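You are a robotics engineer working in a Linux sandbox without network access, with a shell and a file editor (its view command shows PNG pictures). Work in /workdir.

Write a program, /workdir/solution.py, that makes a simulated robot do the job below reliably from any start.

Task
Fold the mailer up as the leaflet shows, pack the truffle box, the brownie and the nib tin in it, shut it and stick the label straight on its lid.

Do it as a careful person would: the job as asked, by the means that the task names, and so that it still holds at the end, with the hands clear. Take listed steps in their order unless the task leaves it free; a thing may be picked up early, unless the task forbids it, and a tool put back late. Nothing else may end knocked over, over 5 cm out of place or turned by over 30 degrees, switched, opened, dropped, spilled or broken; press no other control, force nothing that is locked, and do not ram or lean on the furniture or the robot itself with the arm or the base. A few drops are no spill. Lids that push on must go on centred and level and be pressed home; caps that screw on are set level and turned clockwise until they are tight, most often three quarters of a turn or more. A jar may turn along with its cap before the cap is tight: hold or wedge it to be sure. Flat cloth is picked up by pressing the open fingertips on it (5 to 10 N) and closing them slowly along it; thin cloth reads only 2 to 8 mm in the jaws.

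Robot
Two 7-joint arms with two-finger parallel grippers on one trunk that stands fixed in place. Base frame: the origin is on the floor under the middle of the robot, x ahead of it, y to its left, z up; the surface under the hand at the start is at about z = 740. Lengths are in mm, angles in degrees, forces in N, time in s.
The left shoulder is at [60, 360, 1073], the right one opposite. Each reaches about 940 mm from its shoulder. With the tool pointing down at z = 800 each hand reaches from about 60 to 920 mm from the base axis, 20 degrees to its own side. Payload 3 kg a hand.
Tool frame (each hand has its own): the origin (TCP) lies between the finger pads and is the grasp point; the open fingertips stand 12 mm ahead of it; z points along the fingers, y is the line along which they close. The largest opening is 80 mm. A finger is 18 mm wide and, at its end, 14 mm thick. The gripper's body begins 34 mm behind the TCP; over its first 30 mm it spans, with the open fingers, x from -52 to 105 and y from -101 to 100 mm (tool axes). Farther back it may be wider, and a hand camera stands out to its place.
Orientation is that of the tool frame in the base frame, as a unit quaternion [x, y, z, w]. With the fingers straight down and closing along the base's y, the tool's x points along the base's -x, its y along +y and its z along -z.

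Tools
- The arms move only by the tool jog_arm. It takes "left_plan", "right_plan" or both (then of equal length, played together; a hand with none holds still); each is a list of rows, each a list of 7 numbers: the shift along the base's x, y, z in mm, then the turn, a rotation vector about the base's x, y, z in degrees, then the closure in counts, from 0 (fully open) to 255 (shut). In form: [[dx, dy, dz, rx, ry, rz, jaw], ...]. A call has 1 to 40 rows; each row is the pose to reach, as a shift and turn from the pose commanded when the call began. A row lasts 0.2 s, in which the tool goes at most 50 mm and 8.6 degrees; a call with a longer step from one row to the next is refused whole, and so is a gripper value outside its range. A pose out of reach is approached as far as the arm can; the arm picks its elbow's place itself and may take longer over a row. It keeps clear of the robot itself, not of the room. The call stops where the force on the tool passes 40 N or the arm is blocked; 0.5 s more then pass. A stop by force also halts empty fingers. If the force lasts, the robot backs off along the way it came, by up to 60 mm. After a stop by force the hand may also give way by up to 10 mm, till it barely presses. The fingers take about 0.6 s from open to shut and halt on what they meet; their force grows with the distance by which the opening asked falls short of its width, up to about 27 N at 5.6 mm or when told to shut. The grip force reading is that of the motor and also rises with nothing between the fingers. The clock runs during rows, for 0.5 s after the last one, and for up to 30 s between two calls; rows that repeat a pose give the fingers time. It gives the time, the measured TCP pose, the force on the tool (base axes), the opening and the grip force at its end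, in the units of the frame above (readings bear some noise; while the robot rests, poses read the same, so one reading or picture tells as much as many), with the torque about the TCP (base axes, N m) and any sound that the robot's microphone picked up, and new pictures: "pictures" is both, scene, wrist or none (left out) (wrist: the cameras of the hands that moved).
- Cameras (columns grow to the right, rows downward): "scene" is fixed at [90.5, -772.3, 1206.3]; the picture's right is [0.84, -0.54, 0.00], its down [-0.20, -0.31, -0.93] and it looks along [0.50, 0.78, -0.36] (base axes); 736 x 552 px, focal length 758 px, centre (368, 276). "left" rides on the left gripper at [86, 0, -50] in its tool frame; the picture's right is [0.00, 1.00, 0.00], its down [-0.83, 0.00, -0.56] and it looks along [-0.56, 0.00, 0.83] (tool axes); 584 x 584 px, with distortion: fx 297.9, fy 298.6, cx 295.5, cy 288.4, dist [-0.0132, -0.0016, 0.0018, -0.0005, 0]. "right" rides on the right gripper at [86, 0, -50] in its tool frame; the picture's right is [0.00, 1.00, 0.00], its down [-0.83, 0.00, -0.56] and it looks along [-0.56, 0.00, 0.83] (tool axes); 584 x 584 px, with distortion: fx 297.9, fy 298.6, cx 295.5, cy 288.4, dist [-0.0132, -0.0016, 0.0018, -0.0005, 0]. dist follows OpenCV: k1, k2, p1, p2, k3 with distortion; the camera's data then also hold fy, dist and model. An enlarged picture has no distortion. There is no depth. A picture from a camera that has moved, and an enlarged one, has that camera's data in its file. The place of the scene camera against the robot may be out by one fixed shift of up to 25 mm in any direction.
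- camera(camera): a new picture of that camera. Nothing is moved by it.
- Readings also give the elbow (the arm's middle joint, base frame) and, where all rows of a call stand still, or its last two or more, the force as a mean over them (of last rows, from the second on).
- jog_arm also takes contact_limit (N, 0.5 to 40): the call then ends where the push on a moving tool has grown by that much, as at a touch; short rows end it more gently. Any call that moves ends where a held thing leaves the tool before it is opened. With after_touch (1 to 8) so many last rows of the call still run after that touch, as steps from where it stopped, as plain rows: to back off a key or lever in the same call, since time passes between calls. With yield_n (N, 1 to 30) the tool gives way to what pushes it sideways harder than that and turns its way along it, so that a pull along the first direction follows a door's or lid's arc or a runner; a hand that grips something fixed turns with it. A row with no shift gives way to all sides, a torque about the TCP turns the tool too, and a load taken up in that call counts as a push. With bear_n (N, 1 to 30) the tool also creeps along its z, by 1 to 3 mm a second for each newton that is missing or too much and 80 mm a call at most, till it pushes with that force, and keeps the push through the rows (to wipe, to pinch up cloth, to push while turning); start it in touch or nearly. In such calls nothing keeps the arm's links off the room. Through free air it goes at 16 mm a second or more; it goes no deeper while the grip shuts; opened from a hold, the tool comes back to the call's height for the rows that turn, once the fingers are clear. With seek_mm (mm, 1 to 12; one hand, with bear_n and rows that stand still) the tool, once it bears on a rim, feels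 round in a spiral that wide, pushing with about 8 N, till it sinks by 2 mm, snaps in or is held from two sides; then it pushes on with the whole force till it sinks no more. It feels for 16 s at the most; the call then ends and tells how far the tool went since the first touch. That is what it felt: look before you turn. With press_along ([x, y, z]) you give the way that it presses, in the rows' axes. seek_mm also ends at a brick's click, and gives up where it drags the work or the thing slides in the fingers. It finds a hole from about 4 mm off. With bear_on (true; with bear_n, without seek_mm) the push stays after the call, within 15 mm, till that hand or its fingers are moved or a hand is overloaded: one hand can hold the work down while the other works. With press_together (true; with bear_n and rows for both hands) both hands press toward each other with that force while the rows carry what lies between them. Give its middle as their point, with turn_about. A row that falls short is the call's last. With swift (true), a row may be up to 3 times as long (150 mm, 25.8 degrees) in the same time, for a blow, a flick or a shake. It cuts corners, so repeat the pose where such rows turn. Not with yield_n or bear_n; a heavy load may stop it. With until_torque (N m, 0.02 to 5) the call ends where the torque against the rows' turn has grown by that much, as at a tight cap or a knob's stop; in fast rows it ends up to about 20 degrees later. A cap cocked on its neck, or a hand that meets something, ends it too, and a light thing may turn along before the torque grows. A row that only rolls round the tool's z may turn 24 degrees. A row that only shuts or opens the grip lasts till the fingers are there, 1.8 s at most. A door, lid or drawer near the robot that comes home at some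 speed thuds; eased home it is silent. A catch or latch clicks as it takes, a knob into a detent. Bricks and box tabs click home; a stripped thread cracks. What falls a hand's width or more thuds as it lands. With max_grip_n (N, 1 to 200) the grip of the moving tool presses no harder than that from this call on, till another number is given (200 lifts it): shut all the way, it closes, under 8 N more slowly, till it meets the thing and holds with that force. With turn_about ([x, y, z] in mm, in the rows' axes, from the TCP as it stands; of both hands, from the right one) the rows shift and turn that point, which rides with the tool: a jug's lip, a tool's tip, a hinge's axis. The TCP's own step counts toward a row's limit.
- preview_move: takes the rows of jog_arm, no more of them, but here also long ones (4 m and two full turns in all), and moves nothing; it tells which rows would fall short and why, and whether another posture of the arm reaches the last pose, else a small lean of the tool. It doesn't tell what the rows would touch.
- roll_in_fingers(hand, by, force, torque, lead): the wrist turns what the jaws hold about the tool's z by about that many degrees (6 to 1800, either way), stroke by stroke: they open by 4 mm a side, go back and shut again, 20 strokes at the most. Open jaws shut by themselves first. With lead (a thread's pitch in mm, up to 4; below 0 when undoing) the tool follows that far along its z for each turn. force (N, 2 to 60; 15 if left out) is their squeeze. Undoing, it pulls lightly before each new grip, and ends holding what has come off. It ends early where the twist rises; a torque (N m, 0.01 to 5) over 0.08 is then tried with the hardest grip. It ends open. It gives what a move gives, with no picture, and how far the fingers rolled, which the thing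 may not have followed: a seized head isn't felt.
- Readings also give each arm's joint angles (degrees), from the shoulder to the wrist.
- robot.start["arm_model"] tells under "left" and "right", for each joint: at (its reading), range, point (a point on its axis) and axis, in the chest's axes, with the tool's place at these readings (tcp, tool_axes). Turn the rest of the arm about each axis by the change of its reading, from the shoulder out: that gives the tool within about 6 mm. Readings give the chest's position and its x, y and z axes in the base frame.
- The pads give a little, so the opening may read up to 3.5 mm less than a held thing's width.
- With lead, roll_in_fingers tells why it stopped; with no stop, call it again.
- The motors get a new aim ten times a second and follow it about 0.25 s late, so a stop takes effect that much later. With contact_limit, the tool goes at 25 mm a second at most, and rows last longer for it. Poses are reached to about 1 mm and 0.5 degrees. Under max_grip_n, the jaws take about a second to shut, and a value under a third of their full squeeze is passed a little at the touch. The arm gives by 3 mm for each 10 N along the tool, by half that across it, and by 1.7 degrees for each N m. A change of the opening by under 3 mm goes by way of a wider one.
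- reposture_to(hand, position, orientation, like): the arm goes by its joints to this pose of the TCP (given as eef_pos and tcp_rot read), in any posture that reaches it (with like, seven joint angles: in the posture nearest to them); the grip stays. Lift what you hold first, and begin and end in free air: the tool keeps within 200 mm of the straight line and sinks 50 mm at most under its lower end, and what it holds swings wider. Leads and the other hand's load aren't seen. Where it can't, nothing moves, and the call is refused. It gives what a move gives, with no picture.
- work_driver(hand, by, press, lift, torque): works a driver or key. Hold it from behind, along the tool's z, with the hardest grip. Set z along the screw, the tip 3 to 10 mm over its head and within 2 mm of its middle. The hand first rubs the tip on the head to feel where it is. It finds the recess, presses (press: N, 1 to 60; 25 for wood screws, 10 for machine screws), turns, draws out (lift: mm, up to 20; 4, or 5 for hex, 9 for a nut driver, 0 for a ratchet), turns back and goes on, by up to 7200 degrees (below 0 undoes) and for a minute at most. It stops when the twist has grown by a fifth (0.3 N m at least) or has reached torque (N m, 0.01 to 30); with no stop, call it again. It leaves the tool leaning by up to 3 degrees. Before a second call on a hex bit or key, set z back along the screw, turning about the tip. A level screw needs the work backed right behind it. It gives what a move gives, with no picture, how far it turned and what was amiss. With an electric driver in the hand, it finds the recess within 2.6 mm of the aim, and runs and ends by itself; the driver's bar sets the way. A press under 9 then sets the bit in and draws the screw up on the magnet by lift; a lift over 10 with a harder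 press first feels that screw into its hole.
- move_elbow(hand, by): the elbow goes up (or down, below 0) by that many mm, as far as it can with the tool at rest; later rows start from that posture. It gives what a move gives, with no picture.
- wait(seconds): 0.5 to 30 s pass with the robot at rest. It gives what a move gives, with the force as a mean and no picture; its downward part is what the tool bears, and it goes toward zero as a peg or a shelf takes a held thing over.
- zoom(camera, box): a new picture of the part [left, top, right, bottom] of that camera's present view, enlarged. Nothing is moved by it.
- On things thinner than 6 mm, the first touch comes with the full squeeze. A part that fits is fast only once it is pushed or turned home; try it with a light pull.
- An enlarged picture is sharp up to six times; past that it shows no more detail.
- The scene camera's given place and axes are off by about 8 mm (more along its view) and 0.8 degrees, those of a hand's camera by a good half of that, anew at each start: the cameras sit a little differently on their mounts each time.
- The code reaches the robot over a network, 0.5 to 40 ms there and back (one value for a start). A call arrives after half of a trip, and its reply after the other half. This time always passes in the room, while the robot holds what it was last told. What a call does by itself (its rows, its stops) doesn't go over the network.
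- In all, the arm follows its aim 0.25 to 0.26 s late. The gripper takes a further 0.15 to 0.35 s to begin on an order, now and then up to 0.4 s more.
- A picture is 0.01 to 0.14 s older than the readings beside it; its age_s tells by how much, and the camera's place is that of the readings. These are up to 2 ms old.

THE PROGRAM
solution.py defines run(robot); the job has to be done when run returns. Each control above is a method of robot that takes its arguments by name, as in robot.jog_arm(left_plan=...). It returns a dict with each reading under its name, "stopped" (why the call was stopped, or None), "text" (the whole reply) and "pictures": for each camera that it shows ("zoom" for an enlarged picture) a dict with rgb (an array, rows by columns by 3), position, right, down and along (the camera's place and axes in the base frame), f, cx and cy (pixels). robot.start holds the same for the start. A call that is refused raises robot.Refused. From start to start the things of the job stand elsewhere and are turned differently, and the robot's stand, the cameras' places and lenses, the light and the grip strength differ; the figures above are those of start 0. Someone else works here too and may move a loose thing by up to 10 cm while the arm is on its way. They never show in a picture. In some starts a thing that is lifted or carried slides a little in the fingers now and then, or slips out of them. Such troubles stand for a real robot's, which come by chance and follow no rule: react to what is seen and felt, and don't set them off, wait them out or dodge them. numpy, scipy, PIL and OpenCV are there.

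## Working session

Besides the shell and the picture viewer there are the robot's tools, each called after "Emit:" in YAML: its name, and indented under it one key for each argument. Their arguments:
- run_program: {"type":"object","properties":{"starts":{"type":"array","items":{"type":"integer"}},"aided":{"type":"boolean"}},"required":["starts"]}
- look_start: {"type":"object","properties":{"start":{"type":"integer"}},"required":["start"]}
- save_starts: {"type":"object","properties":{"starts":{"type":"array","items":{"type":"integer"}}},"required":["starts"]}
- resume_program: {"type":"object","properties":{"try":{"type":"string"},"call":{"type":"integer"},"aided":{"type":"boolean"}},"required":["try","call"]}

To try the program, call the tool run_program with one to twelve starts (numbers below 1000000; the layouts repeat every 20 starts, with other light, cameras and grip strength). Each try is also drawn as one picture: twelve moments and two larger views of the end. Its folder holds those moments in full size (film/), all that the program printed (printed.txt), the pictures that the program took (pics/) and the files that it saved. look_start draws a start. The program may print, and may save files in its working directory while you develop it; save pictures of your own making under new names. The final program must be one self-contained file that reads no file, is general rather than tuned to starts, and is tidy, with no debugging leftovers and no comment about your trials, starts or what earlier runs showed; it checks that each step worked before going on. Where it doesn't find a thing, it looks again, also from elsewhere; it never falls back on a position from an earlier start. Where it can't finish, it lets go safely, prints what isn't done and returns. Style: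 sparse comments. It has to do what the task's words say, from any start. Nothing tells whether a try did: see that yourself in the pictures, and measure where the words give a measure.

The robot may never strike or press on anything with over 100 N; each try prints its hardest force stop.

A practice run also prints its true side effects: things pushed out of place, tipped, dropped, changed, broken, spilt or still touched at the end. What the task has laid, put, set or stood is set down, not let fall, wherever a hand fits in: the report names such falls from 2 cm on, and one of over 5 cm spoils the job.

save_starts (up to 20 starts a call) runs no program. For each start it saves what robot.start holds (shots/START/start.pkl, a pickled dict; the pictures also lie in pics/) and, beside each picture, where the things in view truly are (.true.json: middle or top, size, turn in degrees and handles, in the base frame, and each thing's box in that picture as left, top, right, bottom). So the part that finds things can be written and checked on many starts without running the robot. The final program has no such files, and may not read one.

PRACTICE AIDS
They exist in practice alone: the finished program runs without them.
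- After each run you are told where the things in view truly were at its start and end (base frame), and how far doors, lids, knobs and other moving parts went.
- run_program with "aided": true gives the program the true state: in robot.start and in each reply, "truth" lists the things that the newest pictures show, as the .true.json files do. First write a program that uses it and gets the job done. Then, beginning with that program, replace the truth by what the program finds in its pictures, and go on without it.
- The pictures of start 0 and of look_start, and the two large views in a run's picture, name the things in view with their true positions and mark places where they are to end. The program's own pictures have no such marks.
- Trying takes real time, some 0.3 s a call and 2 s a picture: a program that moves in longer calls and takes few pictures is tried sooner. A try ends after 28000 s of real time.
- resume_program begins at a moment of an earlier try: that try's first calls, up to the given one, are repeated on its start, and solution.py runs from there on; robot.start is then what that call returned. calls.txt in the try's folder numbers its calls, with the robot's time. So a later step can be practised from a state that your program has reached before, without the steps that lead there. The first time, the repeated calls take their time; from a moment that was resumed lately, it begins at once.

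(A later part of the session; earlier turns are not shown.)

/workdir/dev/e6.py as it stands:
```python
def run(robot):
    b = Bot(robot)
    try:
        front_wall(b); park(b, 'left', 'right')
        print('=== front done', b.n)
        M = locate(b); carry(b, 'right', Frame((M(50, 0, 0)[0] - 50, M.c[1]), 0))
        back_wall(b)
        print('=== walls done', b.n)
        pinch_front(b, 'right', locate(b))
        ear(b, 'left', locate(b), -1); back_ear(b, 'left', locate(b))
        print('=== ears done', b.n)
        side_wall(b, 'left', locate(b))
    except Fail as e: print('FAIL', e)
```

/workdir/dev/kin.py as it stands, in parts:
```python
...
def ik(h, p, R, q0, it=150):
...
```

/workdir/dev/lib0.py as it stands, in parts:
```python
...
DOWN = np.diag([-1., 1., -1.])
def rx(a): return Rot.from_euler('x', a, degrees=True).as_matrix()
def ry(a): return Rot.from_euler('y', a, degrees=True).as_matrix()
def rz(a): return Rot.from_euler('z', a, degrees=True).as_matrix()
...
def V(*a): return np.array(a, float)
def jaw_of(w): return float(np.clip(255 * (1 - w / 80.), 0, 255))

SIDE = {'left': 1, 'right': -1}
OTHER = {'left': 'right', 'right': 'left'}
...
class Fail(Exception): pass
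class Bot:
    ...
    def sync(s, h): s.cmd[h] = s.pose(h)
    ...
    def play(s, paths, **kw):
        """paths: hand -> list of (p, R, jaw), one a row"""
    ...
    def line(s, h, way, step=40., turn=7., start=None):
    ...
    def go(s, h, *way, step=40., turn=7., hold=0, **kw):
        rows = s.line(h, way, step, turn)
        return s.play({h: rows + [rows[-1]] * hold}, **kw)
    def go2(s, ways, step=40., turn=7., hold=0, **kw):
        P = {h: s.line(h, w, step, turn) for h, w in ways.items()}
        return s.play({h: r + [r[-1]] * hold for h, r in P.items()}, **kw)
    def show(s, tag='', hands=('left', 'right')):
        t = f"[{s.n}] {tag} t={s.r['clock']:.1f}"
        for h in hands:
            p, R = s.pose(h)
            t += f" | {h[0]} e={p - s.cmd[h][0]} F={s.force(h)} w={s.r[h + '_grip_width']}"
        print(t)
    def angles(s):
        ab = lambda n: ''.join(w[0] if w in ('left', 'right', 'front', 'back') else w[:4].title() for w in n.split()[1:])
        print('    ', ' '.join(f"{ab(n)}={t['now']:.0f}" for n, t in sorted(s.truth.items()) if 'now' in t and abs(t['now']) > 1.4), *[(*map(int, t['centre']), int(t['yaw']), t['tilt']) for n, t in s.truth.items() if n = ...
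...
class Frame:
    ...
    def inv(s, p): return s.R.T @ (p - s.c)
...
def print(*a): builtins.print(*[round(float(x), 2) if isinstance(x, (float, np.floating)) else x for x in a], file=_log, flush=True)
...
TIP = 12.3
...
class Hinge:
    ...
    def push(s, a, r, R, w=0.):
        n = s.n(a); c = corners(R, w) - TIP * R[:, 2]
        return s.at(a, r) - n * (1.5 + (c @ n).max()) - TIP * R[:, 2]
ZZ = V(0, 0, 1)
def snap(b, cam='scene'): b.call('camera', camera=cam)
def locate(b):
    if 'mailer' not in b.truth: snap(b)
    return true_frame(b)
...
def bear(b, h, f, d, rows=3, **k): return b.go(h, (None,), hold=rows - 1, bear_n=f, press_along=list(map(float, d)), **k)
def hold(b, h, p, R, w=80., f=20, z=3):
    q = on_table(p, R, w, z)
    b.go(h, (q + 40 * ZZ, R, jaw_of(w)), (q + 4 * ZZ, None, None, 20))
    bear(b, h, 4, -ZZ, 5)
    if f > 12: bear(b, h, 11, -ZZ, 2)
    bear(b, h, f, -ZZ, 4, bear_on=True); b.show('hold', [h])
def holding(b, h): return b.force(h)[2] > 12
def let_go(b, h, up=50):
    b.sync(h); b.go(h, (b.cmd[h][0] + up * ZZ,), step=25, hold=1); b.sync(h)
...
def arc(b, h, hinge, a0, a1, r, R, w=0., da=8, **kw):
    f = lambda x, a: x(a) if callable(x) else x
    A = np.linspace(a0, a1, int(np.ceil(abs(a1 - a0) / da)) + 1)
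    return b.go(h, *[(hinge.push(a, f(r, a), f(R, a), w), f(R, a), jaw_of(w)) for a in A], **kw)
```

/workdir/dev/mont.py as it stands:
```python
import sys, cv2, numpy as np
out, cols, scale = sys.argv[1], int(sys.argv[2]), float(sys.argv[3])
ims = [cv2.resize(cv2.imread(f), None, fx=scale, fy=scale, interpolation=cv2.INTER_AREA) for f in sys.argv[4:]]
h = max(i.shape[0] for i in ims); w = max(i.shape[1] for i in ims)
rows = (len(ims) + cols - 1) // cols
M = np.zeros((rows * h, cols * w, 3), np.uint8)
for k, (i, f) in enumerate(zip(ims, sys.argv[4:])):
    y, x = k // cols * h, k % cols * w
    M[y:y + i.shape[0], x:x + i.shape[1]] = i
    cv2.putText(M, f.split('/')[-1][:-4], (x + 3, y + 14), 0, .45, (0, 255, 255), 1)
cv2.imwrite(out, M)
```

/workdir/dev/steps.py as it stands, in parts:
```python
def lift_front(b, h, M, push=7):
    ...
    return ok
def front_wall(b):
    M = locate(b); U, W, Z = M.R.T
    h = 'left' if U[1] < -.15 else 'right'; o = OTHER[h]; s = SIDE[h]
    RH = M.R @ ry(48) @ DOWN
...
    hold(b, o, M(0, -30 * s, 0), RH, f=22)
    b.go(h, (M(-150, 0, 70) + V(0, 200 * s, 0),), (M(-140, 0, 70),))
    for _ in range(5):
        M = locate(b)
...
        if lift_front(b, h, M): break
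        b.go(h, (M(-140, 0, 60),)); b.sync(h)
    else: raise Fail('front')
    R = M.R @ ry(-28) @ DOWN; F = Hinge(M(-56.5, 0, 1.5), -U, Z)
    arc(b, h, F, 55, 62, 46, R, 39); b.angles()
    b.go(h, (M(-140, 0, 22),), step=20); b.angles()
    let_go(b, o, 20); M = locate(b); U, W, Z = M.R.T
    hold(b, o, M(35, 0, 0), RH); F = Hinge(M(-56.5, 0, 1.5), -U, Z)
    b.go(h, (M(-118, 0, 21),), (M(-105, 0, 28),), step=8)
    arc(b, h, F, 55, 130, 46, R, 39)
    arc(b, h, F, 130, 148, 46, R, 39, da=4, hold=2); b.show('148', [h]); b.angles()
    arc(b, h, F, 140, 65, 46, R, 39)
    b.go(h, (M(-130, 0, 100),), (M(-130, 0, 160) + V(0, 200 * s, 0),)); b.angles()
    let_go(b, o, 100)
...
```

View /tmp/plan.png

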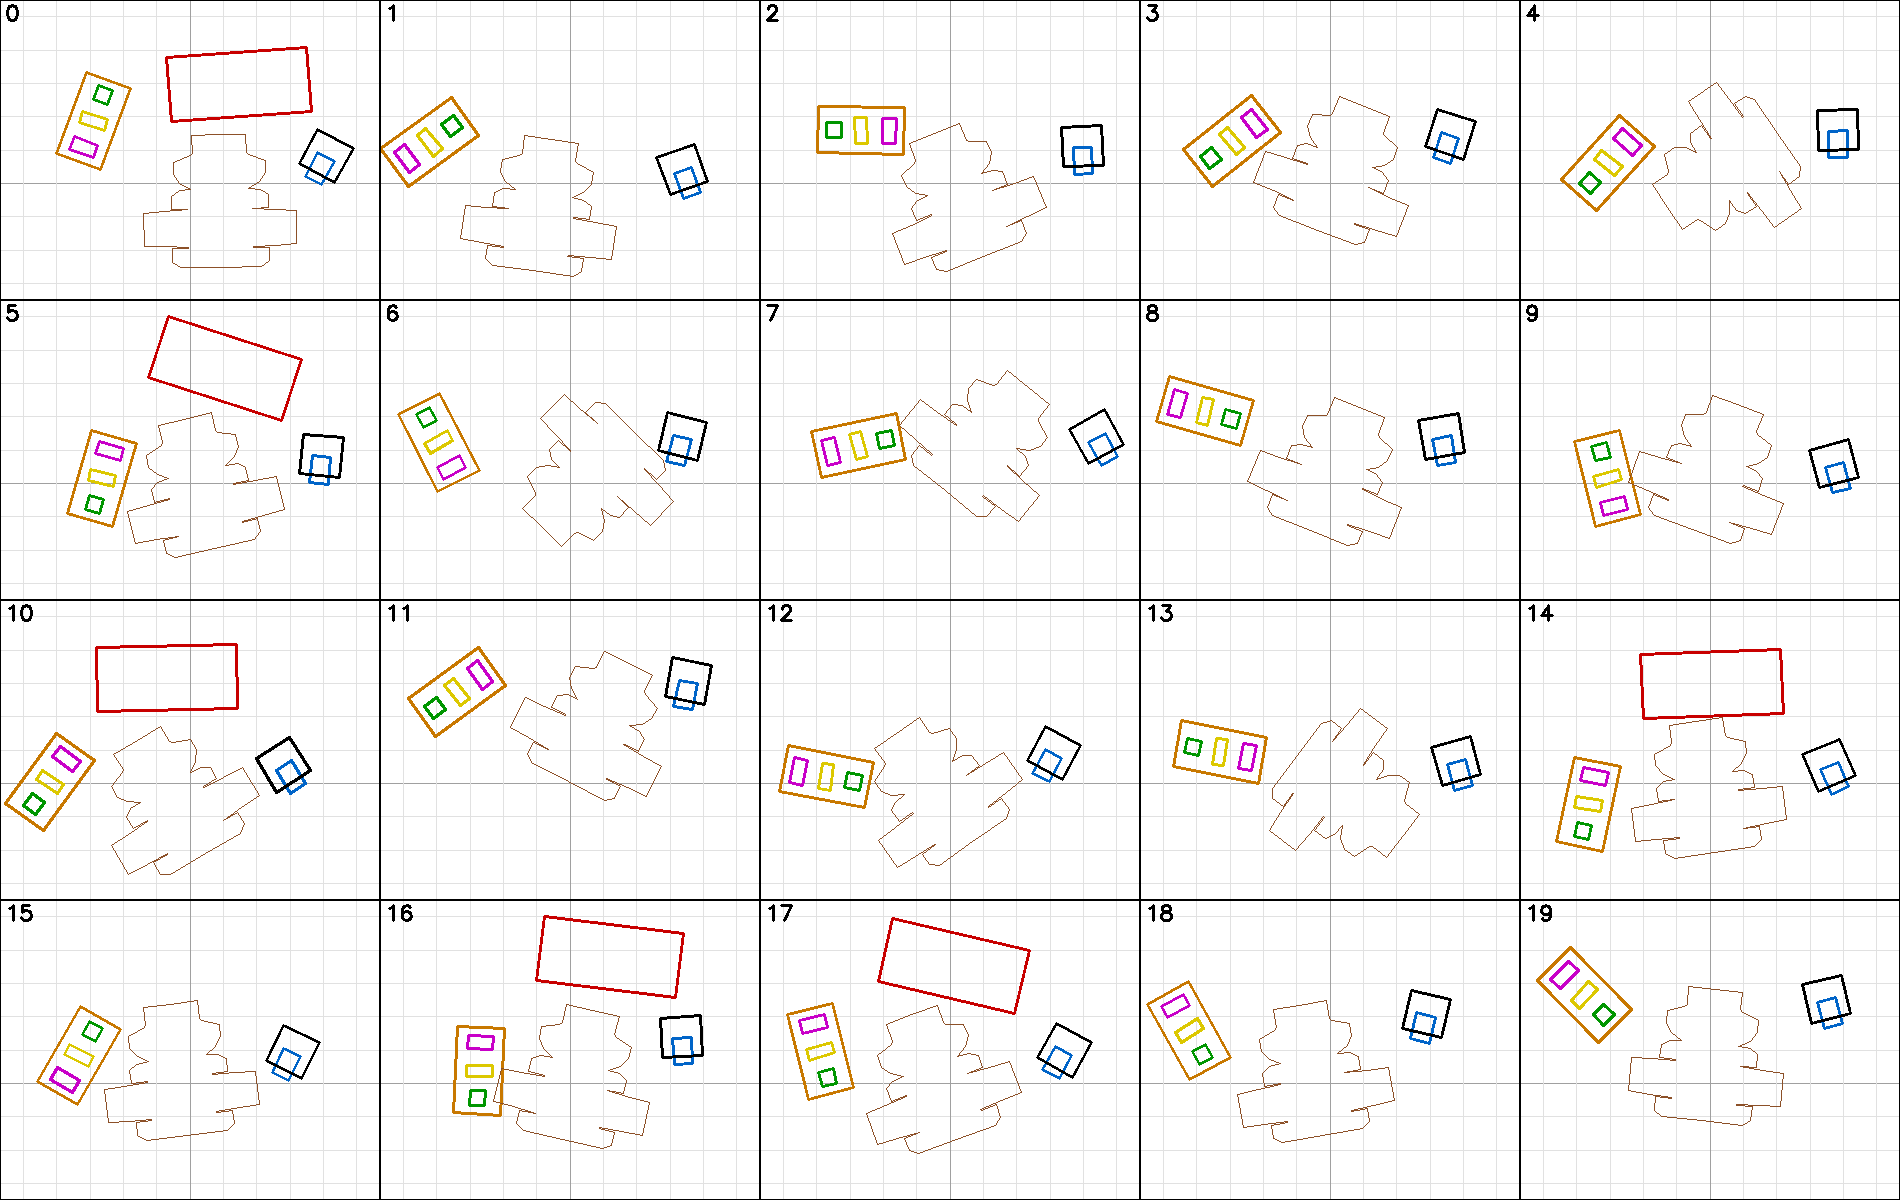

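```bash
cd /workdir/dev; cp steps.py steps_old.py; python3 - <<'E'
s=open('steps.py').read()
head=s[:s.index('def front_wall')]
new='''def P(h, lean, out=False):
    """closing along the box's depth, leaning to the hand's own side, camera inward or outward"""
    s = SIDE[h]; return rx(-lean * s) @ rz((-90 if out else 90) * s) @ DOWN
def tip_at(p, R): return p - TIP * R[:, 2]
def front_wall(b):
    M = locate(b); U, W, Z = M.R.T
    h = 'left' if U[1] < -.15 else 'right'; o = OTHER[h]; s = SIDE[h]
    RH = M.R @ ry(48) @ DOWN
    b.go2({o: [(M(0, -30 * s, 120), RH, 0)], h: [(M(-150, 0, 200) + V(0, 220 * s, 0), M.R @ DOWN, 130)]})
    hold(b, o, M(0, -30 * s, 0), RH, f=22)
    b.go(h, (M(-150, 0, 70) + V(0, 200 * s, 0),), (M(-140, 0, 70),))
    for _ in range(6):
        M = locate(b)
        if not holding(b, o): hold(b, o, M(0, -30 * s, 0), RH, f=22)
        if lift_front(b, h, M, 9): break
        b.go(h, (M(-140, 0, 60),)); b.sync(h)
    else: raise Fail('front')
    M = locate(b); U, W, Z = M.R.T
    R = M.R @ ry(-28) @ DOWN; F = Hinge(M(-56.5, 0, 1.5), -U, Z)
    arc(b, h, F, 55, 72, 46, R, 39); b.angles()
    b.go(h, (M(-135, 0, 30),), step=20); b.angles()
    let_go(b, o, 20); M = locate(b); U, W, Z = M.R.T
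    hold(b, o, M(35, 0, 0), RH); F = Hinge(M(-56.5, 0, 1.5), -U, Z)
    b.go(h, (M(-105, 0, 32),), step=8)
    arc(b, h, F, 55, 140, 46, R, 39); b.show('140', [h]); b.angles()
    b.sync(o); b.go(o, (M(60, 0, 50),), (M(90, 0, 100),), step=25); b.angles()
    arc(b, h, F, 145, 169, 46, R, 39, da=6, hold=1); b.show('169', [h]); b.angles()
    arc(b, h, F, 160, 70, 46, R, 39, da=22)
    b.go(h, (M(-130, 0, 100),), (M(-130, 0, 160) + V(0, 200 * s, 0),)); b.angles()
def park(b, *hands):
    b.go2({h: [(V(430, 260 * SIDE[h], 980), DOWN, 0)] for h in hands}, hold=1)
def pinch(b, h, M, v=0, lean=0):
    R = M.R @ P(h, lean, True); s = SIDE[h]
    b.go(h, (M(-56.5, (v + lean) * s, 130), R, jaw_of(40)), (M(-56.5, v * s, 47),), (None, None, 255), hold=3); b.show('pinched', [h])
    if b.r[h + '_grip_width'] < 1: raise Fail('no wall')
def tilted(h, M, v, lean, tilt, up):
    Q = M.R @ ry(-tilt)
    return M(-56.5, 0, up) + Q @ V(0, v * SIDE[h], 47), Q @ P(h, lean, True)
def carry(b, h, M, T, v=0, lean=0):
    b.go(h, tilted(h, M, v, lean, 0, 3), tilted(h, T, v, lean, 0, 3), tilted(h, T, v, lean, 0, 0), step=15, turn=4, hold=1); b.angles()
def where(b, name): return b.truth['mailer ' + name]['centre']
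def back_wall(b, x, M):
    y = OTHER[x]; s = SIDE[y]; U, W, Z = M.R.T
    R = M.R @ P(y, 45)
    b.go2({x: [tilted(x, M, 0, 0, 18, 1)], y: [(tip_at(M(178, 180 * s, 150), R), R, 255)]}, turn=6)
    b.go(y, (tip_at(M(178, 170 * s, 25), R),)); snap(b); b.angles(); print('wing', M.inv(V(*where(b, y + ' lid wing'))))
    b.go(y, (tip_at(M(178, 124 * s, 25), R),), step=15)
    b.go(x, tilted(x, M, 0, 0, 8, 0), (None, None, jaw_of(30)), turn=4, hold=2); b.angles()
    RL = M.R @ ry(-15) @ DOWN
    b.go(x, (M(-62, 0, 120),), (M(-15, -35 * s, 130), RL, 0)); b.angles()
    M = locate(b); U, W, Z = M.R.T
    hold(b, x, M(-15, -35 * s, 0), RL); b.angles()
    M = locate(b); U, W, Z = M.R.T
    def lid(a):
        R = M.R @ P(y, np.interp(a, [15, 70], [45, 58]))
        return Hinge(M(56.5, np.interp(a, [15, 70], [124, 108]) * s, 1.5), U, Z).push(a, 127, R), R, 255
    b.go(y, *[lid(a) for a in range(20, 71, 10)]); b.show('70'); b.angles()
    b.go(y, *[lid(a) for a in range(80, 111, 10)]); b.show('110'); b.angles()
    b.go(y, *[lid(a) for a in range(100, 39, -10)]); b.angles()
    b.sync(x); b.go(x, (M(-15, -35 * s, 110),), (M(-10, -200 * s, 120), M.R @ P(x, 0, True), jaw_of(66)), step=25)
    M = locate(b); U, W, Z = M.R.T
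    hold(b, x, M(0, -200 * s, 0), M.R @ P(x, 0, True), 66)
    b.go(y, *[lid(a) for a in range(50, 111, 10)]); b.show('110'); b.angles()
    M = locate(b); U, W, Z = M.R.T
    b.go(y, *[lid(a) for a in range(120, 151, 10)]); b.show('150'); b.angles()
    M = locate(b); U, W, Z = M.R.T
    R = M.R @ ry(22) @ P(x, 15, True); B = Hinge(M(56.5, -70 * s, 1.5), U, Z)
    b.sync(x); b.go(x, (M(0, -200 * s, 60),), (M(50, -170 * s, 110), R, 255), (B.push(120, 55, R) + 25 * ZZ,), (B.push(135, 48, R),), step=25); b.angles()
    b.go(x, *[(B.push(a, 48, R),) for a in (144, 152, 160, 166)], hold=1); b.show('166'); b.angles()
    b.go(x, (B.push(150, 48, R),), (B.push(135, 48, R),), (B.push(120, 55, R) + 25 * ZZ,), (M(50, -170 * s, 110),), (M(0, -200 * s, 80), M.R @ P(x, 0, True), jaw_of(66)), step=25); b.angles()
    M = locate(b); U, W, Z = M.R.T
    hold(b, x, M(0, -200 * s, 0), M.R @ P(x, 0, True), 66, 12)
    b.go(y, *[lid(a) for a in range(140, 69, -10)]); b.angles()
    b.go(y, (lid(70)[0] + 70 * s * W,), (M(0, 220 * s, 170),)); let_go(b, x, 110); b.angles()
def press(b, h, f=13): bear(b, h, 5, -ZZ, 3); bear(b, h, f, -ZZ, 4, bear_on=True); b.show('press', [h]); b.angles()
def ear(b, h, M, end):
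    """end: +1 back, -1 front"""
    s = SIDE[h]; R = M.R @ P(h, 65); w = 36
    def T(d, v, w=w): return tip_at(M(end * (56.5 - d + w / 2 + 7), v * s, 30), R), R, jaw_of(w)
    p = T(-22, 185)[0]
    b.go(h, (p + 50 * ZZ * (b.cmd[h][0][2] > 800), R, jaw_of(w)), (p,), T(-22, 128))
    b.go(h, T(0, 128), T(14, 122), T(24, 108), T(26, 95), T(25, 76), step=8, hold=1); b.show('ear in', [h]); b.angles()
    b.go(h, (*T(11, 76, 5)[:2], 255, 3), hold=2); b.show('ear flat', [h]); b.angles()
    b.go(h, (*T(25, 76), 4), hold=1)
    b.go(h, T(25, 150), T(10, 185), step=15); b.angles()
def flap_up(b, h, M):
    s = SIDE[h]; o = OTHER[h]; R = M.R @ P(h, 45); j = jaw_of(36)
    T = lambda v, z: (tip_at(M(0, v * s, z), R), R, j)
    b.go(h, T(200, 70), T(255, 70), T(255, 25)); b.sync(o)
    b.go(o, tilted(o, M, 55, 15, 4, 55), step=15, hold=1); snap(b); b.angles(); print('flap', M.inv(V(*where(b, h + ' inner wall'))))
    b.go(h, T(215, 25), step=15)
    b.play({o: b.line(o, [tilted(o, M, 55, 15, 0, 0)], 10), h: b.line(h, [T(205, 25)], 2)}); b.angles()
    press(b, o); M = locate(b)
    at = lambda a, r: T(98 + r * np.cos(np.radians(a)) + 6 * np.sin(np.radians(a)), r * np.sin(np.radians(a)))
    b.go(h, *[at(a, 108) for a in range(24, 91, 11)]); b.show('up'); b.angles()
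    b.go(h, T(85, 106), T(68, 98), T(58, 84), step=12, hold=1); b.show('over'); b.angles()
    b.go(h, T(68, 100), T(100, 115), T(150, 115), T(215, 130)); b.angles()
def side_wall(b, h, M):
    s = SIDE[h]; U, W, Z = M.R.T; R = M.R @ DOWN; w = 48; u = -4
    T = lambda v, z, j=jaw_of(w): (M(u, (v + 38) * s, z + TIP), R, j)
    b.go(h, T(215, 130), T(205, 80)); snap(b); b.angles()
    b.go(h, T(170, 80), T(135, 88), T(100, 100), step=12); b.show('up', [h]); b.angles()
    roll = lambda g: (98.5 - 48 * np.sin(np.radians(g)), 66 + 40 * np.cos(np.radians(g)))
    b.go(h, *[T(*roll(g)) for g in range(15, 91, 15)], step=12); b.show('over'); b.angles()
    b.go(h, T(43, 50), T(43, 22), step=8); b.show('down'); b.angles()
    for o in (34, 22, 12, 0):
        b.go(h, (M(u, (min(104, 98 + o / 2) - o / 2 if o > 12 else 94.7) * s, 22 + TIP), R, jaw_of(o)), hold=2); b.show(f'shut {o}', [h]); b.angles()
    b.go(h, (None, None, jaw_of(24)), hold=3); b.show('open', [h]); b.angles()
    b.go(h, (M(u, 95 * s, 120),), (M(-20, 220 * s, 150),), pictures='both'); b.angles()
'''
open('steps.py','w').write(head+new)
open('e6.py','w').write('''def run(robot):
    b = Bot(robot)
    try:
        front_wall(b); park(b, 'left', 'right')
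        print('=== front done', b.n)
        M = locate(b); T = Frame((490, -20), 0)
        pinch(b, 'left', M); carry(b, 'left', M, T)
        back_wall(b, 'left', locate(b))
        print('=== walls done', b.n)
        M = locate(b); T = Frame((470, -40), 0)
        b.go('left', (M(-30, 250, 150),))
        pinch(b, 'right', M, 55, 15); carry(b, 'right', M, T, 55, 15); press(b, 'right')
        ear(b, 'left', locate(b), -1); ear(b, 'left', locate(b), 1)
        print('=== ears done', b.n)
        flap_up(b, 'left', locate(b))
        side_wall(b, 'left', locate(b))
    except Fail as e: print('FAIL', e)
''')
E
cat lib0.py steps.py e6.py > ../solution.py; python3 -m pyflakes ../solution.py 2>/dev/null | head; cat kin.py
```

```text
import numpy as np, pickle
from scipy.spatial.transform import Rotation as Rot
from scipy.optimize import least_squares
np.set_printoptions(precision=0, suppress=True, linewidth=200)
DOWN = np.diag([-1., 1., -1.])
def rx(a): return Rot.from_euler('x', a, degrees=True).as_matrix()
def ry(a): return Rot.from_euler('y', a, degrees=True).as_matrix()
def rz(a): return Rot.from_euler('z', a, degrees=True).as_matrix()
def V(*a): return np.array(a, float)
AM = pickle.load(open('/workdir/shots/0/start.pkl', 'rb'))['arm_model']
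def rod(a, t):
    K = np.array([[0, -a[2], a[1]], [a[2], 0, -a[0]], [-a[1], a[0], 0]])
    return np.eye(3) + np.sin(t) * K + (1 - np.cos(t)) * K @ K
def fk(h, q):
    m = AM[h]; R = np.eye(3); t = V(0, 0, 1073); P = []; A = []
    for k in range(7):
        a = V(*m['axis'][k]); a /= np.linalg.norm(a); p = V(*m['point'][k])
        P.append(R @ p + t); A.append(R @ a)
        Q = rod(a, np.radians(q[k] - m['at'][k])); t = t + R @ (p - Q @ p); R = R @ Q
    return R @ V(*m['tcp']) + t, R @ np.array(m['tool_axes']).T, np.array(P), np.array(A)
def ik(h, p, R, q0, it=150):
    lo, hi = np.array(AM[h]['range']).T; q = np.array(q0, float)
    for i in range(it):
        t, Q, P, A = fk(h, q)
        e = np.r_[(p - t) / 300, Rot.from_matrix(R @ Q.T).as_rotvec()]
        J = np.vstack([np.cross(A, t - P).T / 300, A.T])
        Ji = J.T @ np.linalg.inv(J @ J.T + 1e-4 * np.eye(6))
        g = 1 / np.maximum(q - lo, 1) ** 2 - 1 / np.maximum(hi - q, 1) ** 2
        g = 20 * g - 0.0015 * V(0, 0, q[2], 0, 0, 0, 0)
        d = Ji @ e + (np.eye(7) - Ji @ J) @ np.clip(g, -.1, .1)
        d *= min(1, .2 / np.abs(d).max())
        q = np.clip(q + np.degrees(d), lo + 1, hi - 1)
    return q, np.linalg.norm(e[:3]) * 300 + np.degrees(np.linalg.norm(e[3:])), min((q - lo).min(), (hi - q).min()), P
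def best(h, p, R):
    out = []
    for q7 in (-150, -45, 60):
        q0 = list(AM[h]['at']); q0[6] = q7
        out.append(ik(h, p, R, q0))
    return min(out, key=lambda o: (o[1] > 2, -o[2]))
if __name__ == '__main__':
    T = [('H2', 'left', (-20, 0, 15), DOWN), ('H2r', 'right', (-20, 0, 15), DOWN),
         ('wing under', 'right', (228, -100, 15), rx(25) @ rz(90) @ DOWN), ('wing top', 'right', (228, -100, 15), rx(42) @ rz(-90) @ DOWN),
         ('tuck', 'right', (290, 0, 12), DOWN),
         ('H3 top', 'left', (0, 160, 18), rx(-45) @ rz(90) @ DOWN), ('H3 under', 'left', (0, 160, 18), rx(-25) @ rz(-90) @ DOWN),
         ('front', 'right', (-126, 50, 12), DOWN), ('lid end', 'right', (-100, -100, 60), rx(25) @ rz(90) @ DOWN),
         ('ear', 'left', (60, 135, 30), rx(-60) @ rz(90) @ DOWN), ('ear', 'left', (-60, 135, 30), rx(-60) @ rz(90) @ DOWN), ('ear in', 'left', (0, 70, 30), rx(-60) @ rz(90) @ DOWN),
         ('side', 'left', (0, 270, 12), DOWN), ('side r', 'right', (0, -270, 12), DOWN), ('pinchf', 'right', (-56, -70, 50), rx(20) @ rz(90) @ DOWN),
         ('wingside', 'left', (40, 90, 125), rx(-80) @ rz(90) @ DOWN)]
    for n, h, p, R in T:
        for x in (390, 530):
            q, e, m, P = best(h, V(x, -30, 740) + p, R)
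            print(f'{n:11s}{h:6s}{x} q={q} err={e:.0f} margin={m:.0f} elbow={P[3]} wrist={P[5]}')
```

```bash
cd /workdir/dev; cat > mock.py <<'E'
"""dry run: python3 mock.py [start]; checks step limits, reach, hand/hand and hand/table gaps"""
import sys, json, glob, pickle, os, numpy as np
from scipy.spatial.transform import Rotation as Rot
from scipy.spatial import cKDTree
import kin
def boxpts(x, y, z, d=9):
    g = [np.linspace(a, b, max(2, int(abs(b - a) / d) + 1)) for a, b in (x, y, z)]
    P = np.stack(np.meshgrid(*g, indexing='ij'), -1); m = np.ones(P.shape[:3], bool); m[1:-1, 1:-1, 1:-1] = False
    return P[m]
BODY = np.vstack([boxpts((-20, 20), (-85, 85), (-60, -34)), boxpts((-20, 20), (-100, 100), (-60, -41)), boxpts((-31, 31), (-100, 100), (-100, -64)), boxpts((-52, -29), (-20, 20), (-110, -43)), boxpts((73, 110), (-15, 15), (-82, -44)), boxpts((-42, 42), (-42, 42), (-260, -100), 14)])
class Robot:
    class Refused(Exception): pass
    def __init__(s, k):
        s.start = pickle.load(open(f'/workdir/shots/{k}/start.pkl', 'rb')); T = {}
        for f in glob.glob(f'/workdir/shots/{k}/pics/*.true.json'):
            for t in json.load(open(f))['things']: T[t['name']] = t
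        for n in ('left lid wing', 'right lid wing', 'left inner wall', 'right inner wall'): T.setdefault('mailer ' + n, dict(name='mailer ' + n, centre=[0, 0, 0]))
        s.T = T; s.start['truth'] = list(T.values()); s.r = dict(s.start); s.n = 0
        s.q = {h: s.r[h + '_joint angles'] for h in ('left', 'right')}; s.on = {}
    def pose(s, h): return np.array(s.r[h + '_eef_pos']), Rot.from_quat(s.r[h + '_tcp_rot'])
    def out(s, t=0.): s.n += 1; s.r = dict(s.r, stopped=None, text='', clock=s.r['clock'] + t); return s.r
    def jog_arm(s, **k):
        s.r = dict(s.r); p0 = {h: s.pose(h) for h in s.q}; notes = {}
        plans = {h: k[h + '_plan'] for h in s.q if h + '_plan' in k}; n = len(next(iter(plans.values()))); assert 1 <= n <= 40
        for i in range(n):
            for h, rows in plans.items():
                a = np.array(rows[i]); p, R = p0[h][0] + a[:3], Rot.from_rotvec(np.radians(a[3:6])) * p0[h][1]; q, Q = s.pose(h)
                d = np.degrees((R * Q.inv()).as_rotvec()); lim = 24 if np.linalg.norm(np.cross(d, R.as_matrix()[:, 2])) < .05 else 8.6
                f = 3 if k.get('swift') else 1
                assert np.linalg.norm(p - q) <= 50 * f and np.linalg.norm(d) <= lim * f and 0 <= a[6] <= 255, (s.n + 1, i, p - q, d)
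                s.r[h + '_eef_pos'] = list(p); s.r[h + '_tcp_rot'] = list(R.as_quat()); s.r[h + '_grip_width'] = max(2.7, 80 * (1 - a[6] / 255))
                s.r[h + '_contact_force'] = list(-k['bear_n'] * np.array(k.get('press_along', R.as_matrix()[:, 2]))) if 'bear_n' in k else [0, 0, 0]
                if i % 3 == 2 or i == n - 1:
                    s.q[h], e, m, _ = kin.ik(h, p, R.as_matrix(), s.q[h], 25)
                    if e > 2: s.q[h], e, m, _ = kin.ik(h, p, R.as_matrix(), s.q[h], 100)
                    if e > 2: notes[h + ' reach'] = (int(e), p.round(), s.q[h].round())
            W = [s.pose(h)[1].apply(BODY) + s.pose(h)[0] for h in s.q]
            g = cKDTree(W[0]).query(W[1], distance_upper_bound=30)[0].min()
            if g < 18: notes['hands'] = min(int(g), notes.get('hands', 99))
            z = min(w[:, 2].min() for w in W) - 740
            if z < 6: notes['table'] = min(int(z), notes.get('table', 99))
        if notes: print(s.n + 1, notes)
        return s.out(.2 * n + .5)
    def camera(s, **k): return s.out()
    def zoom(s, **k): return s.out()
    def wait(s, seconds): return s.out(seconds)
if __name__ == '__main__':
    for k in sys.argv[1:] or ['19']:
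        src = open('/workdir/solution.py').read(); os.makedirs('/tmp/mock', exist_ok=True); os.chdir('/tmp/mock')
        G = {}; exec(compile(src, 'solution.py', 'exec'), G); r = Robot(int(k))
        if 'carry' in G:
            c0 = G['carry']
            def carry(b, h, M, T, *a, **kw):
                c0(b, h, M, T, *a, **kw); r.T['mailer'].update(centre=list(T.c), yaw=T.yaw - 90)
            G['carry'] = carry
        print('--- start', k); G['run'](r); print(r.n, 'calls', round(r.r['clock']), 's', [l.strip() for l in open('log.txt') if '===' in l or 'FAIL' in l])
E
time python3 mock.py 19
```

```text
--- start 19
23 {'hands': 12}
88 {'hands': 14}
89 {'hands': 1}
90 {'hands': 4}
91 {'hands': 9}
92 {'hands': 11}
93 {'hands': 11}
94 {'hands': 11}
95 {'hands': 16}
95 calls 170 s ['=== front done 28', '=== walls done 59', '=== ears done 74']
real	0m11.942s
user	0m10.961s
sys	0m0.323s
```

```bash
cd /workdir/dev; sed -i 's/55, 15/62, 15/g' steps.py e6.py; grep -n "62, 15" steps.py e6.py | cut -c1-140; cat lib0.py steps.py e6.py > ../solution.py
```

```text
steps.py:110:    b.go(o, tilted(o, M, 62, 15, 4, 55), step=15, hold=1); snap(b); b.angles(); print('flap', M.inv(V(*where(b, h + ' inner wal
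steps.py:112:    b.play({o: b.line(o, [tilted(o, M, 62, 15, 0, 0)], 10), h: b.line(h, [T(205, 25)], 2)}); b.angles()
e6.py:12:        pinch(b, 'right', M, 62, 15); carry(b, 'right', M, T, 62, 15); press(b, 'right')
```

Emit:
run_program:
  starts: [19]
  aided: true

```text
start 19: the program ran to its end; ended at 185 s after 95 calls; force stops 3, the hardest at 40 N; side effects: post box front is still touched; picture: runs/033_start19/film.png
truly, at the start (base frame, mm): mailer middle [503.0, 12.0, 741.0], turned -96.0 degrees; truffle box middle [825.0, 437.0, 770.0], turned -135.0 degrees; mailer inside top [507.0, 11.0, 743.0], turned -96.0 degrees; brownie middle [765.0, 377.0, 761.0], turned -132.0 degrees; nib tin middle [706.0, 319.0, 763.0], turned -45.0 degrees; label middle [711.0, -360.0, 815.0], turned -76.0 degrees; mailer right outer wall middle [489.0, -116.0, 741.0], turned to -0.0 degrees (shut 90.0, open 0.0); mailer right wall top middle [485.0, -150.0, 741.0], turned to 0.0 degrees (shut 90.0, open 0.0); mailer right front ear middle [405.0, -98.0, 741.0], turned to -0.0 degrees (shut 90.0, open 0.0); mailer right back ear middle [575.0, -117.0, 741.0], turned to 0.0 degrees (shut 90.0, open 0.0); mailer right inner wall middle [481.0, -183.0, 741.0], turned to 0.0 degrees (shut 90.0, open 0.0); mailer front wall middle [417.0, 21.0, 741.0], turned to 0.0 degrees (shut 90.0, open 0.0); mailer back wall middle [590.0, 2.0, 741.0], turned to -0.0 degrees (shut 90.0, open 0.0); mailer left inner wall middle [524.0, 207.0, 741.0], turned to 0.0 degrees (shut 90.0, open 0.0); mailer left wall top middle [521.0, 174.0, 741.0], turned to 0.0 degrees (shut 90.0, open 0.0); mailer right lid wing middle [663.0, -116.0, 741.0], turned to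 0.0 degrees (shut 90.0, open 0.0)
truly, at the end (base frame, mm): mailer middle [472.0, -41.0, 741.0], turned -90.0 degrees; truffle box middle [825.0, 437.0, 770.0], turned -135.0 degrees; mailer inside top [476.0, -41.0, 743.0], turned -90.0 degrees; brownie middle [765.0, 377.0, 761.0], turned -132.0 degrees; nib tin middle [706.0, 319.0, 763.0], turned -45.0 degrees; label middle [711.0, -360.0, 815.0], turned -76.0 degrees; mailer right front ear middle [413.0, -161.0, 771.0], turned to -6.4 degrees (shut 90.0, open 0.0); mailer front wall middle [415.0, -41.0, 772.0], turned to 89.5 degrees (shut 90.0, open 0.0); mailer right outer wall middle [473.0, -170.0, 742.0], turned to 0.5 degrees (shut 90.0, open 0.0); mailer right wall top middle [473.0, -204.0, 742.0], turned to -0.1 degrees (shut 90.0, open 0.0); mailer left wall top middle [472.0, 55.0, 804.0], turned to 69.7 degrees (shut 90.0, open 0.0); mailer right inner wall middle [473.0, -237.0, 742.0], turned to -0.0 degrees (shut 90.0, open 0.0); mailer left front ear middle [440.0, 54.0, 771.0], turned to 89.5 degrees (shut 90.0, open 0.0); mailer right back ear middle [559.0, -160.0, 742.0], turned to 0.4 degrees (shut 90.0, open 0.0); mailer left inner wall middle [472.0, 50.0, 775.0], turned to 108.2 degrees (shut 90.0, open 0.0); mailer back wall middle [559.0, -40.0, 742.0], turned to -0.0 degrees (shut 90.0, open 0.0)
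truly, parts that move: mailer right outer wall turns from 90 (shut) to 0 (open) degrees: -0 at the start, -0 to 0.5 on the way, 0.5 at the end; mailer right wall top turns from 90 (shut) to 0 (open) degrees: 0 at the start, -0.1 to 0 on the way, -0.1 at the end; mailer right front ear turns from 90 (shut) to 0 (open) degrees: -0 at the start, -18.3 to -0 on the way, -6.4 at the end; mailer right back ear turns from 90 (shut) to 0 (open) degrees: 0 at the start, 0 to 0.4 on the way, 0.4 at the end; mailer right inner wall turns from 90 (shut) to 0 (open) degrees: 0 at the start, 0 to 0 on the way, -0 at the end; mailer front wall turns from 90 (shut) to 0 (open) degrees: 0 at the start, 0 to 146.2 on the way, 89.5 at the end; mailer back wall turns from 90 (shut) to 0 (open) degrees: -0 at the start, -0 to 0.1 on the way, -0 at the end; mailer left inner wall turns from 90 (shut) to 0 (open) degrees: 0 at the start, 0 to 110.4 on the way, 108.2 at the end
```

```bash
cd /workdir; ./L 1 150
```

```text
/workdir/runs/033_start19
[5] hold t=7.6 | l e=[0. 0. 0.] F=[-4.7  3.  22.4] w=79.8
lift True [[-8.2, 1.5, 5.6], [-4.9, -3.6, 14.6], [-7.7, -0.4, 27.1], [-4.5, -1.6, 41.5]]
     fWall=42 (509, 11, 741, -96, 0)
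     fWall=72 (509, 11, 741, -96, 0)
     fWall=33 (509, 11, 741, -96, 0)
  !![17] short left [510.9  39.6 777.3] [-4.8  1.3 -9.6] [0.  0.4 0. ] [-0.9  0.8 -0.2] [19.1, 54.3, 12.9, 84.1, 7.9, 86.8, 21.5]
[21] hold t=29.6 | l e=[0. 0. 0.] F=[-3.9  2.3 19.5] w=79.8
[23] 140 t=33.8 | r e=[-0.7  0.   1.7] F=[-5.9 -0.1  1.2] w=38.9
     fWall=136 lfEar=-2 rfEar=-2 (510, 11, 741, -96, 0)
  !![24] stopped in row 2 (left hand): the force on the tool passed its limit at 40 N (the readings are 
     fWall=134 (513, 11, 741, -96, 0)
  !![25] short right [490.2  12.7 765.2] [-0.3  2.2 13.2] [ 0.3 -0.6 -0.2] [-5.  -4.3 25. ] [81.3, 40.4, -38.6, 129.9, -26.4, 0.9, 86.1]
[25] 169 t=36.3 | r e=[0. 0. 0.] F=[-5.  -4.3 25. ] w=39.2
     fWall=146 lfEar=-18 rfEar=-18 (516, 11, 741, -96, 0)
  !![26] short right [420.2  18.8 791.9] [  0.8  -2.6 -11.2] [-0.3  0.6  0. ] [-0.3  0.8 -0.3] [93.1, 36.9, -43.1, 138.1, -25.6, 1.1, 90.4]
     fWall=79 lfEar=-6 rfEar=-6 (517, 11, 741, -96, 0)
=== front done 28
[29] pinched t=50.9 | l e=[0.8 0.6 0.2] F=[0.2 0.1 0.2] w=2.4
     fWall=89 lfEar=-6 rfEar=-6 (491, -22, 742, -90, 0)
     fWall=72 lfEar=-6 rfEar=-6 (491, -23, 742, -90, 0)
wing [ 173. -111.    1.]
     fWall=72 lfEar=-6 rfEar=-6 (486, -23, 742, -90, 0)
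     fWall=72 lfEar=-6 (489, -22, 742, -90, 0)
[40] hold t=71.2 | l e=[0. 0. 0.] F=[-4.9  6.1 22.7] w=79.7
     fWall=72 lfEar=-6 (489, -23, 741, -90, 0)
[41] 70 t=72.9 | l e=[0.1 0.  0. ] F=[-3.7  5.8 20.1] w=79.7 | r e=[-1.2  0.7  0.3] F=[ 0.4  0.4 -1. ] w=0.1
     fWall=72 lfEar=-6 rfEar=-6 (489, -23, 741, -90, 0)
[42] 110 t=74.2 | l e=[ 0.1 -0.1  0. ] F=[-3.2  5.1 19.3] w=79.7 | r e=[-1.6  0.6 -0.1] F=[ 0.5 -0.9 -0.8] w=0.1
     fWall=72 lfEar=-6 rfEar=-6 (489, -23, 741, -90, 0)
     fWall=72 lfEar=-6 (489, -23, 741, -90, 0)
  !![45] stopped in row 4 (left hand): the force on the tool passed its limit at 40 N (the readings are 
[48] hold t=86.1 | l e=[0. 0. 0.] F=[-6.   3.2 19.5] w=65.5
[49] 110 t=88.0 | l e=[ 0.1 -0.1 -0.1] F=[-6.5  2.7 19.8] w=65.5 | r e=[0.2 1.1 0.1] F=[-0.2 -0.1  0.4] w=0.1
     lfEar=-6 rfEar=-6 (489, -23, 742, -90, 0)
[50] 150 t=89.3 | l e=[ 0.1 -0.1 -0.1] F=[-6.6  2.7 20.4] w=65.5 | r e=[-0.7  0.1  0.2] F=[-0.6 -0.1 -0.6] w=0.1
     fWall=72 lfEar=-6 rfEar=-6 (489, -23, 742, -90, 0)
     fWall=72 lfEar=-6 rfEar=-6 (489, -23, 742, -90, 0)
[52] 166 t=94.0 | l e=[-0.7 -0.3 -7.3] F=[0.7 0.5 0.4] w=0.0 | r e=[-0.4  0.2 -0.1] F=[-0.6  0.3  0.1] w=0.1
     fWall=72 lfEar=-6 rfEar=-6 (489, -23, 742, -90, 0)
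     fWall=72 lfEar=-6 rfEar=-6 (489, -23, 742, -90, 0)
[56] hold t=101.1 | l e=[0. 0. 0.] F=[-4.   2.7 13.6] w=66.1
     lfEar=-6 (489, -23, 742, -90, 0)
     lfEar=-6 rfEar=-6 (489, -23, 742, -90, 0)
=== walls done 59
[61] pinched t=117.3 | r e=[0.3 1.3 2.3] F=[0.5 0.  3.8] w=2.6
     fWall=90 lfEar=-6 rfEar=-6 (470, -40, 742, -90, 0)
[64] press t=121.2 | r e=[0. 0. 0.] F=[ 0.5 -0.6 11.8] w=2.6
     fWall=91 lfEar=-6 rfEar=-6 (470, -40, 742, -90, 0)
[66] ear in t=133.8 | l e=[ 1.2  1.9 -0.7] F=[ 1.1 -0.2  0.2] w=35.8
     fWall=90 lfEar=139 rfEar=-6 (470, -40, 742, -90, 0)
[67] ear flat t=134.9 | l e=[ 0.6  1.  -0.4] F=[ 0.8 -0.9  1.5] w=4.6
     fWall=90 lfEar=172 rfEar=-6 (471, -41, 742, -90, 0)
     fWall=90 lfEar=91 rfEar=-6 (471, -41, 742, -90, 0)
[71] ear in t=143.9 | l e=[ 1.1  0.5 -0.7] F=[ 0.4 -0.1  0. ] w=36.5
     fWall=90 lfEar=91 rfEar=-6 (471, -40, 742, -90, 0)
[72] ear flat t=145.1 | l e=[ 1.5 -0.  -1.5] F=[ 0.5 -0.4 -0.3] w=0.0
     fWall=90 lfEar=91 rfEar=-6 (471, -40, 742, -90, 0)
     fWall=90 lfEar=91 rfEar=-6 (471, -40, 742, -90, 0)
=== ears done 74
     fWall=77 lfEar=91 rfEar=-6 (469, -41, 782, -90, 9)
flap [ -2. 195.  44.]
  !![79] stopped in row 6 (right hand): the force on the tool passed its limit at 40 N (the readings are
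     fWall=90 lfEar=91 lInneWall=8 lOuteWall=14 lWallTop=9 rfEar=-6 (472, -42, 742, -90, 0)
[81] press t=157.5 | r e=[0. 0. 0.] F=[-1.4 -0.9 11.8] w=2.5
     fWall=90 lfEar=91 lInneWall=8 lOuteWall=14 lWallTop=9 rfEar=-6 (472, -42, 742, -90, 0)
[82] up t=159.4 | l e=[-0.6 -0.6  0.2] F=[-0.5  1.   0.8] w=35.8 | r e=[0.1 0.  0. ] F=[-0.8 -3.4 14.3] w=2.5
     fWall=90 lfEar=91 lInneWall=6 lOuteWall=86 lWallTop=6 rfEar=-6 (472, -42, 742, -90, 0)
[83] over t=161.3 | l e=[ 0.3 -0.6  0.6] F=[2.1 0.9 2.1] w=35.8 | r e=[0.1 0.  0. ] F=[-1.5 -2.1 12. ] w=2.5
     fWall=90 lfEar=91 lInneWall=13 lOuteWall=90 lWallTop=56 rfEar=-6 (472, -42, 741, -90, 0)
     fWall=90 lfEar=91 lOuteWall=45 lWallTop=26 rfEar=-6 (472, -42, 742, -90, 0)
     fWall=90 lfEar=91 lOuteWall=45 lWallTop=26 rfEar=-6 (472, -42, 742, -90, 0)
[87] up t=170.1 | l e=[ 0.  -0.4 -0.3] F=[0.8 0.9 0.3] w=48.1
     fWall=90 lfEar=91 lInneWall=3 lOuteWall=76 lWallTop=33 rfEar=-6 (472, -42, 742, -90, 0)
[88] over t=172.6 | l e=[-0.3  0.1  0.6] F=[-0.5  1.   1.3] w=48.1 | r e=[ 0.2  0.2 -0.1] F=[-1.9 -1.2  9.9] w=2.4
     fWall=90 lfEar=91 lInneWall=10 lOuteWall=90 lWallTop=77 rfEar=-6 (472, -42, 741, -90, 0)
[89] down t=174.5 | l e=[-0.1 -0.1 -0.7] F=[-0.5 -1.3  1.4] w=48.1 | r e=[ 0.3  0.  -0.2] F=[-2.3 -0.6 12.8] w=2.5
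     fWall=90 lfEar=91 lInneWall=40 lOuteWall=90 lWallTop=100 rfEar=-6 (472, -41, 741, -90, 0)
[90] shut 34 t=175.7 | l e=[ 0.  -0.8  0.1] F=[-0.8 -2.4  0.7] w=34.2
     fWall=90 lfEar=90 lInneWall=52 lOuteWall=90 lWallTop=100 rfEar=-6 (472, -41, 742, -90, 0)
  !![91] stopped in row 3 (left hand): the held thing left the tool; the commanded pose is now the measu
[91] shut 22 t=177.3 | l e=[0. 0. 0.] F=[ 0.9 -1.4  0. ] w=22.0
     fWall=90 lfEar=89 lInneWall=71 lOuteWall=89 lWallTop=92 rfEar=-6 (472, -40, 742, -89, 0)
[92] shut 12 t=178.5 | l e=[ 0.7 -1.   2.2] F=[-0.2 -1.9  5.1] w=16.3
     fWall=89 lfEar=90 lInneWall=93 lOuteWall=90 lWallTop=76 rfEar=-6 (473, -40, 741, -90, 0)
[93] shut 0 t=180.2 | l e=[1.1 1.5 2.5] F=[-0.3  4.5  7.1] w=9.2
     fWall=89 lfEar=90 lInneWall=110 lOuteWall=90 lWallTop=70 rfEar=-6 (473, -41, 741, -90, 0)
[94] open t=182.8 | l e=[0.8 1.8 2.6] F=[ 0.1 -0.6 -0.2] w=24.1
     fWall=89 lfEar=90 lInneWall=108 lOuteWall=90 lWallTop=70 rfEar=-6 (472, -41, 741, -90, 0)
     fWall=90 lfEar=90 lInneWall=108 lWallTop=70 rfEar=-6 (472, -41, 741, -90, 0)
```

```bash
cd /workdir; ls runs/033_start19/pics | tail -5; python3 dev/mont.py /tmp/m.png 2 1.2 $(ls runs/033_start19/pics/*.png | tail -2); grep -i -E "click|sound|hear" runs/033_start19/*.txt | head
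```

```text
107_scene.png
117_left.json
117_left.png
117_scene.json
117_scene.png
```

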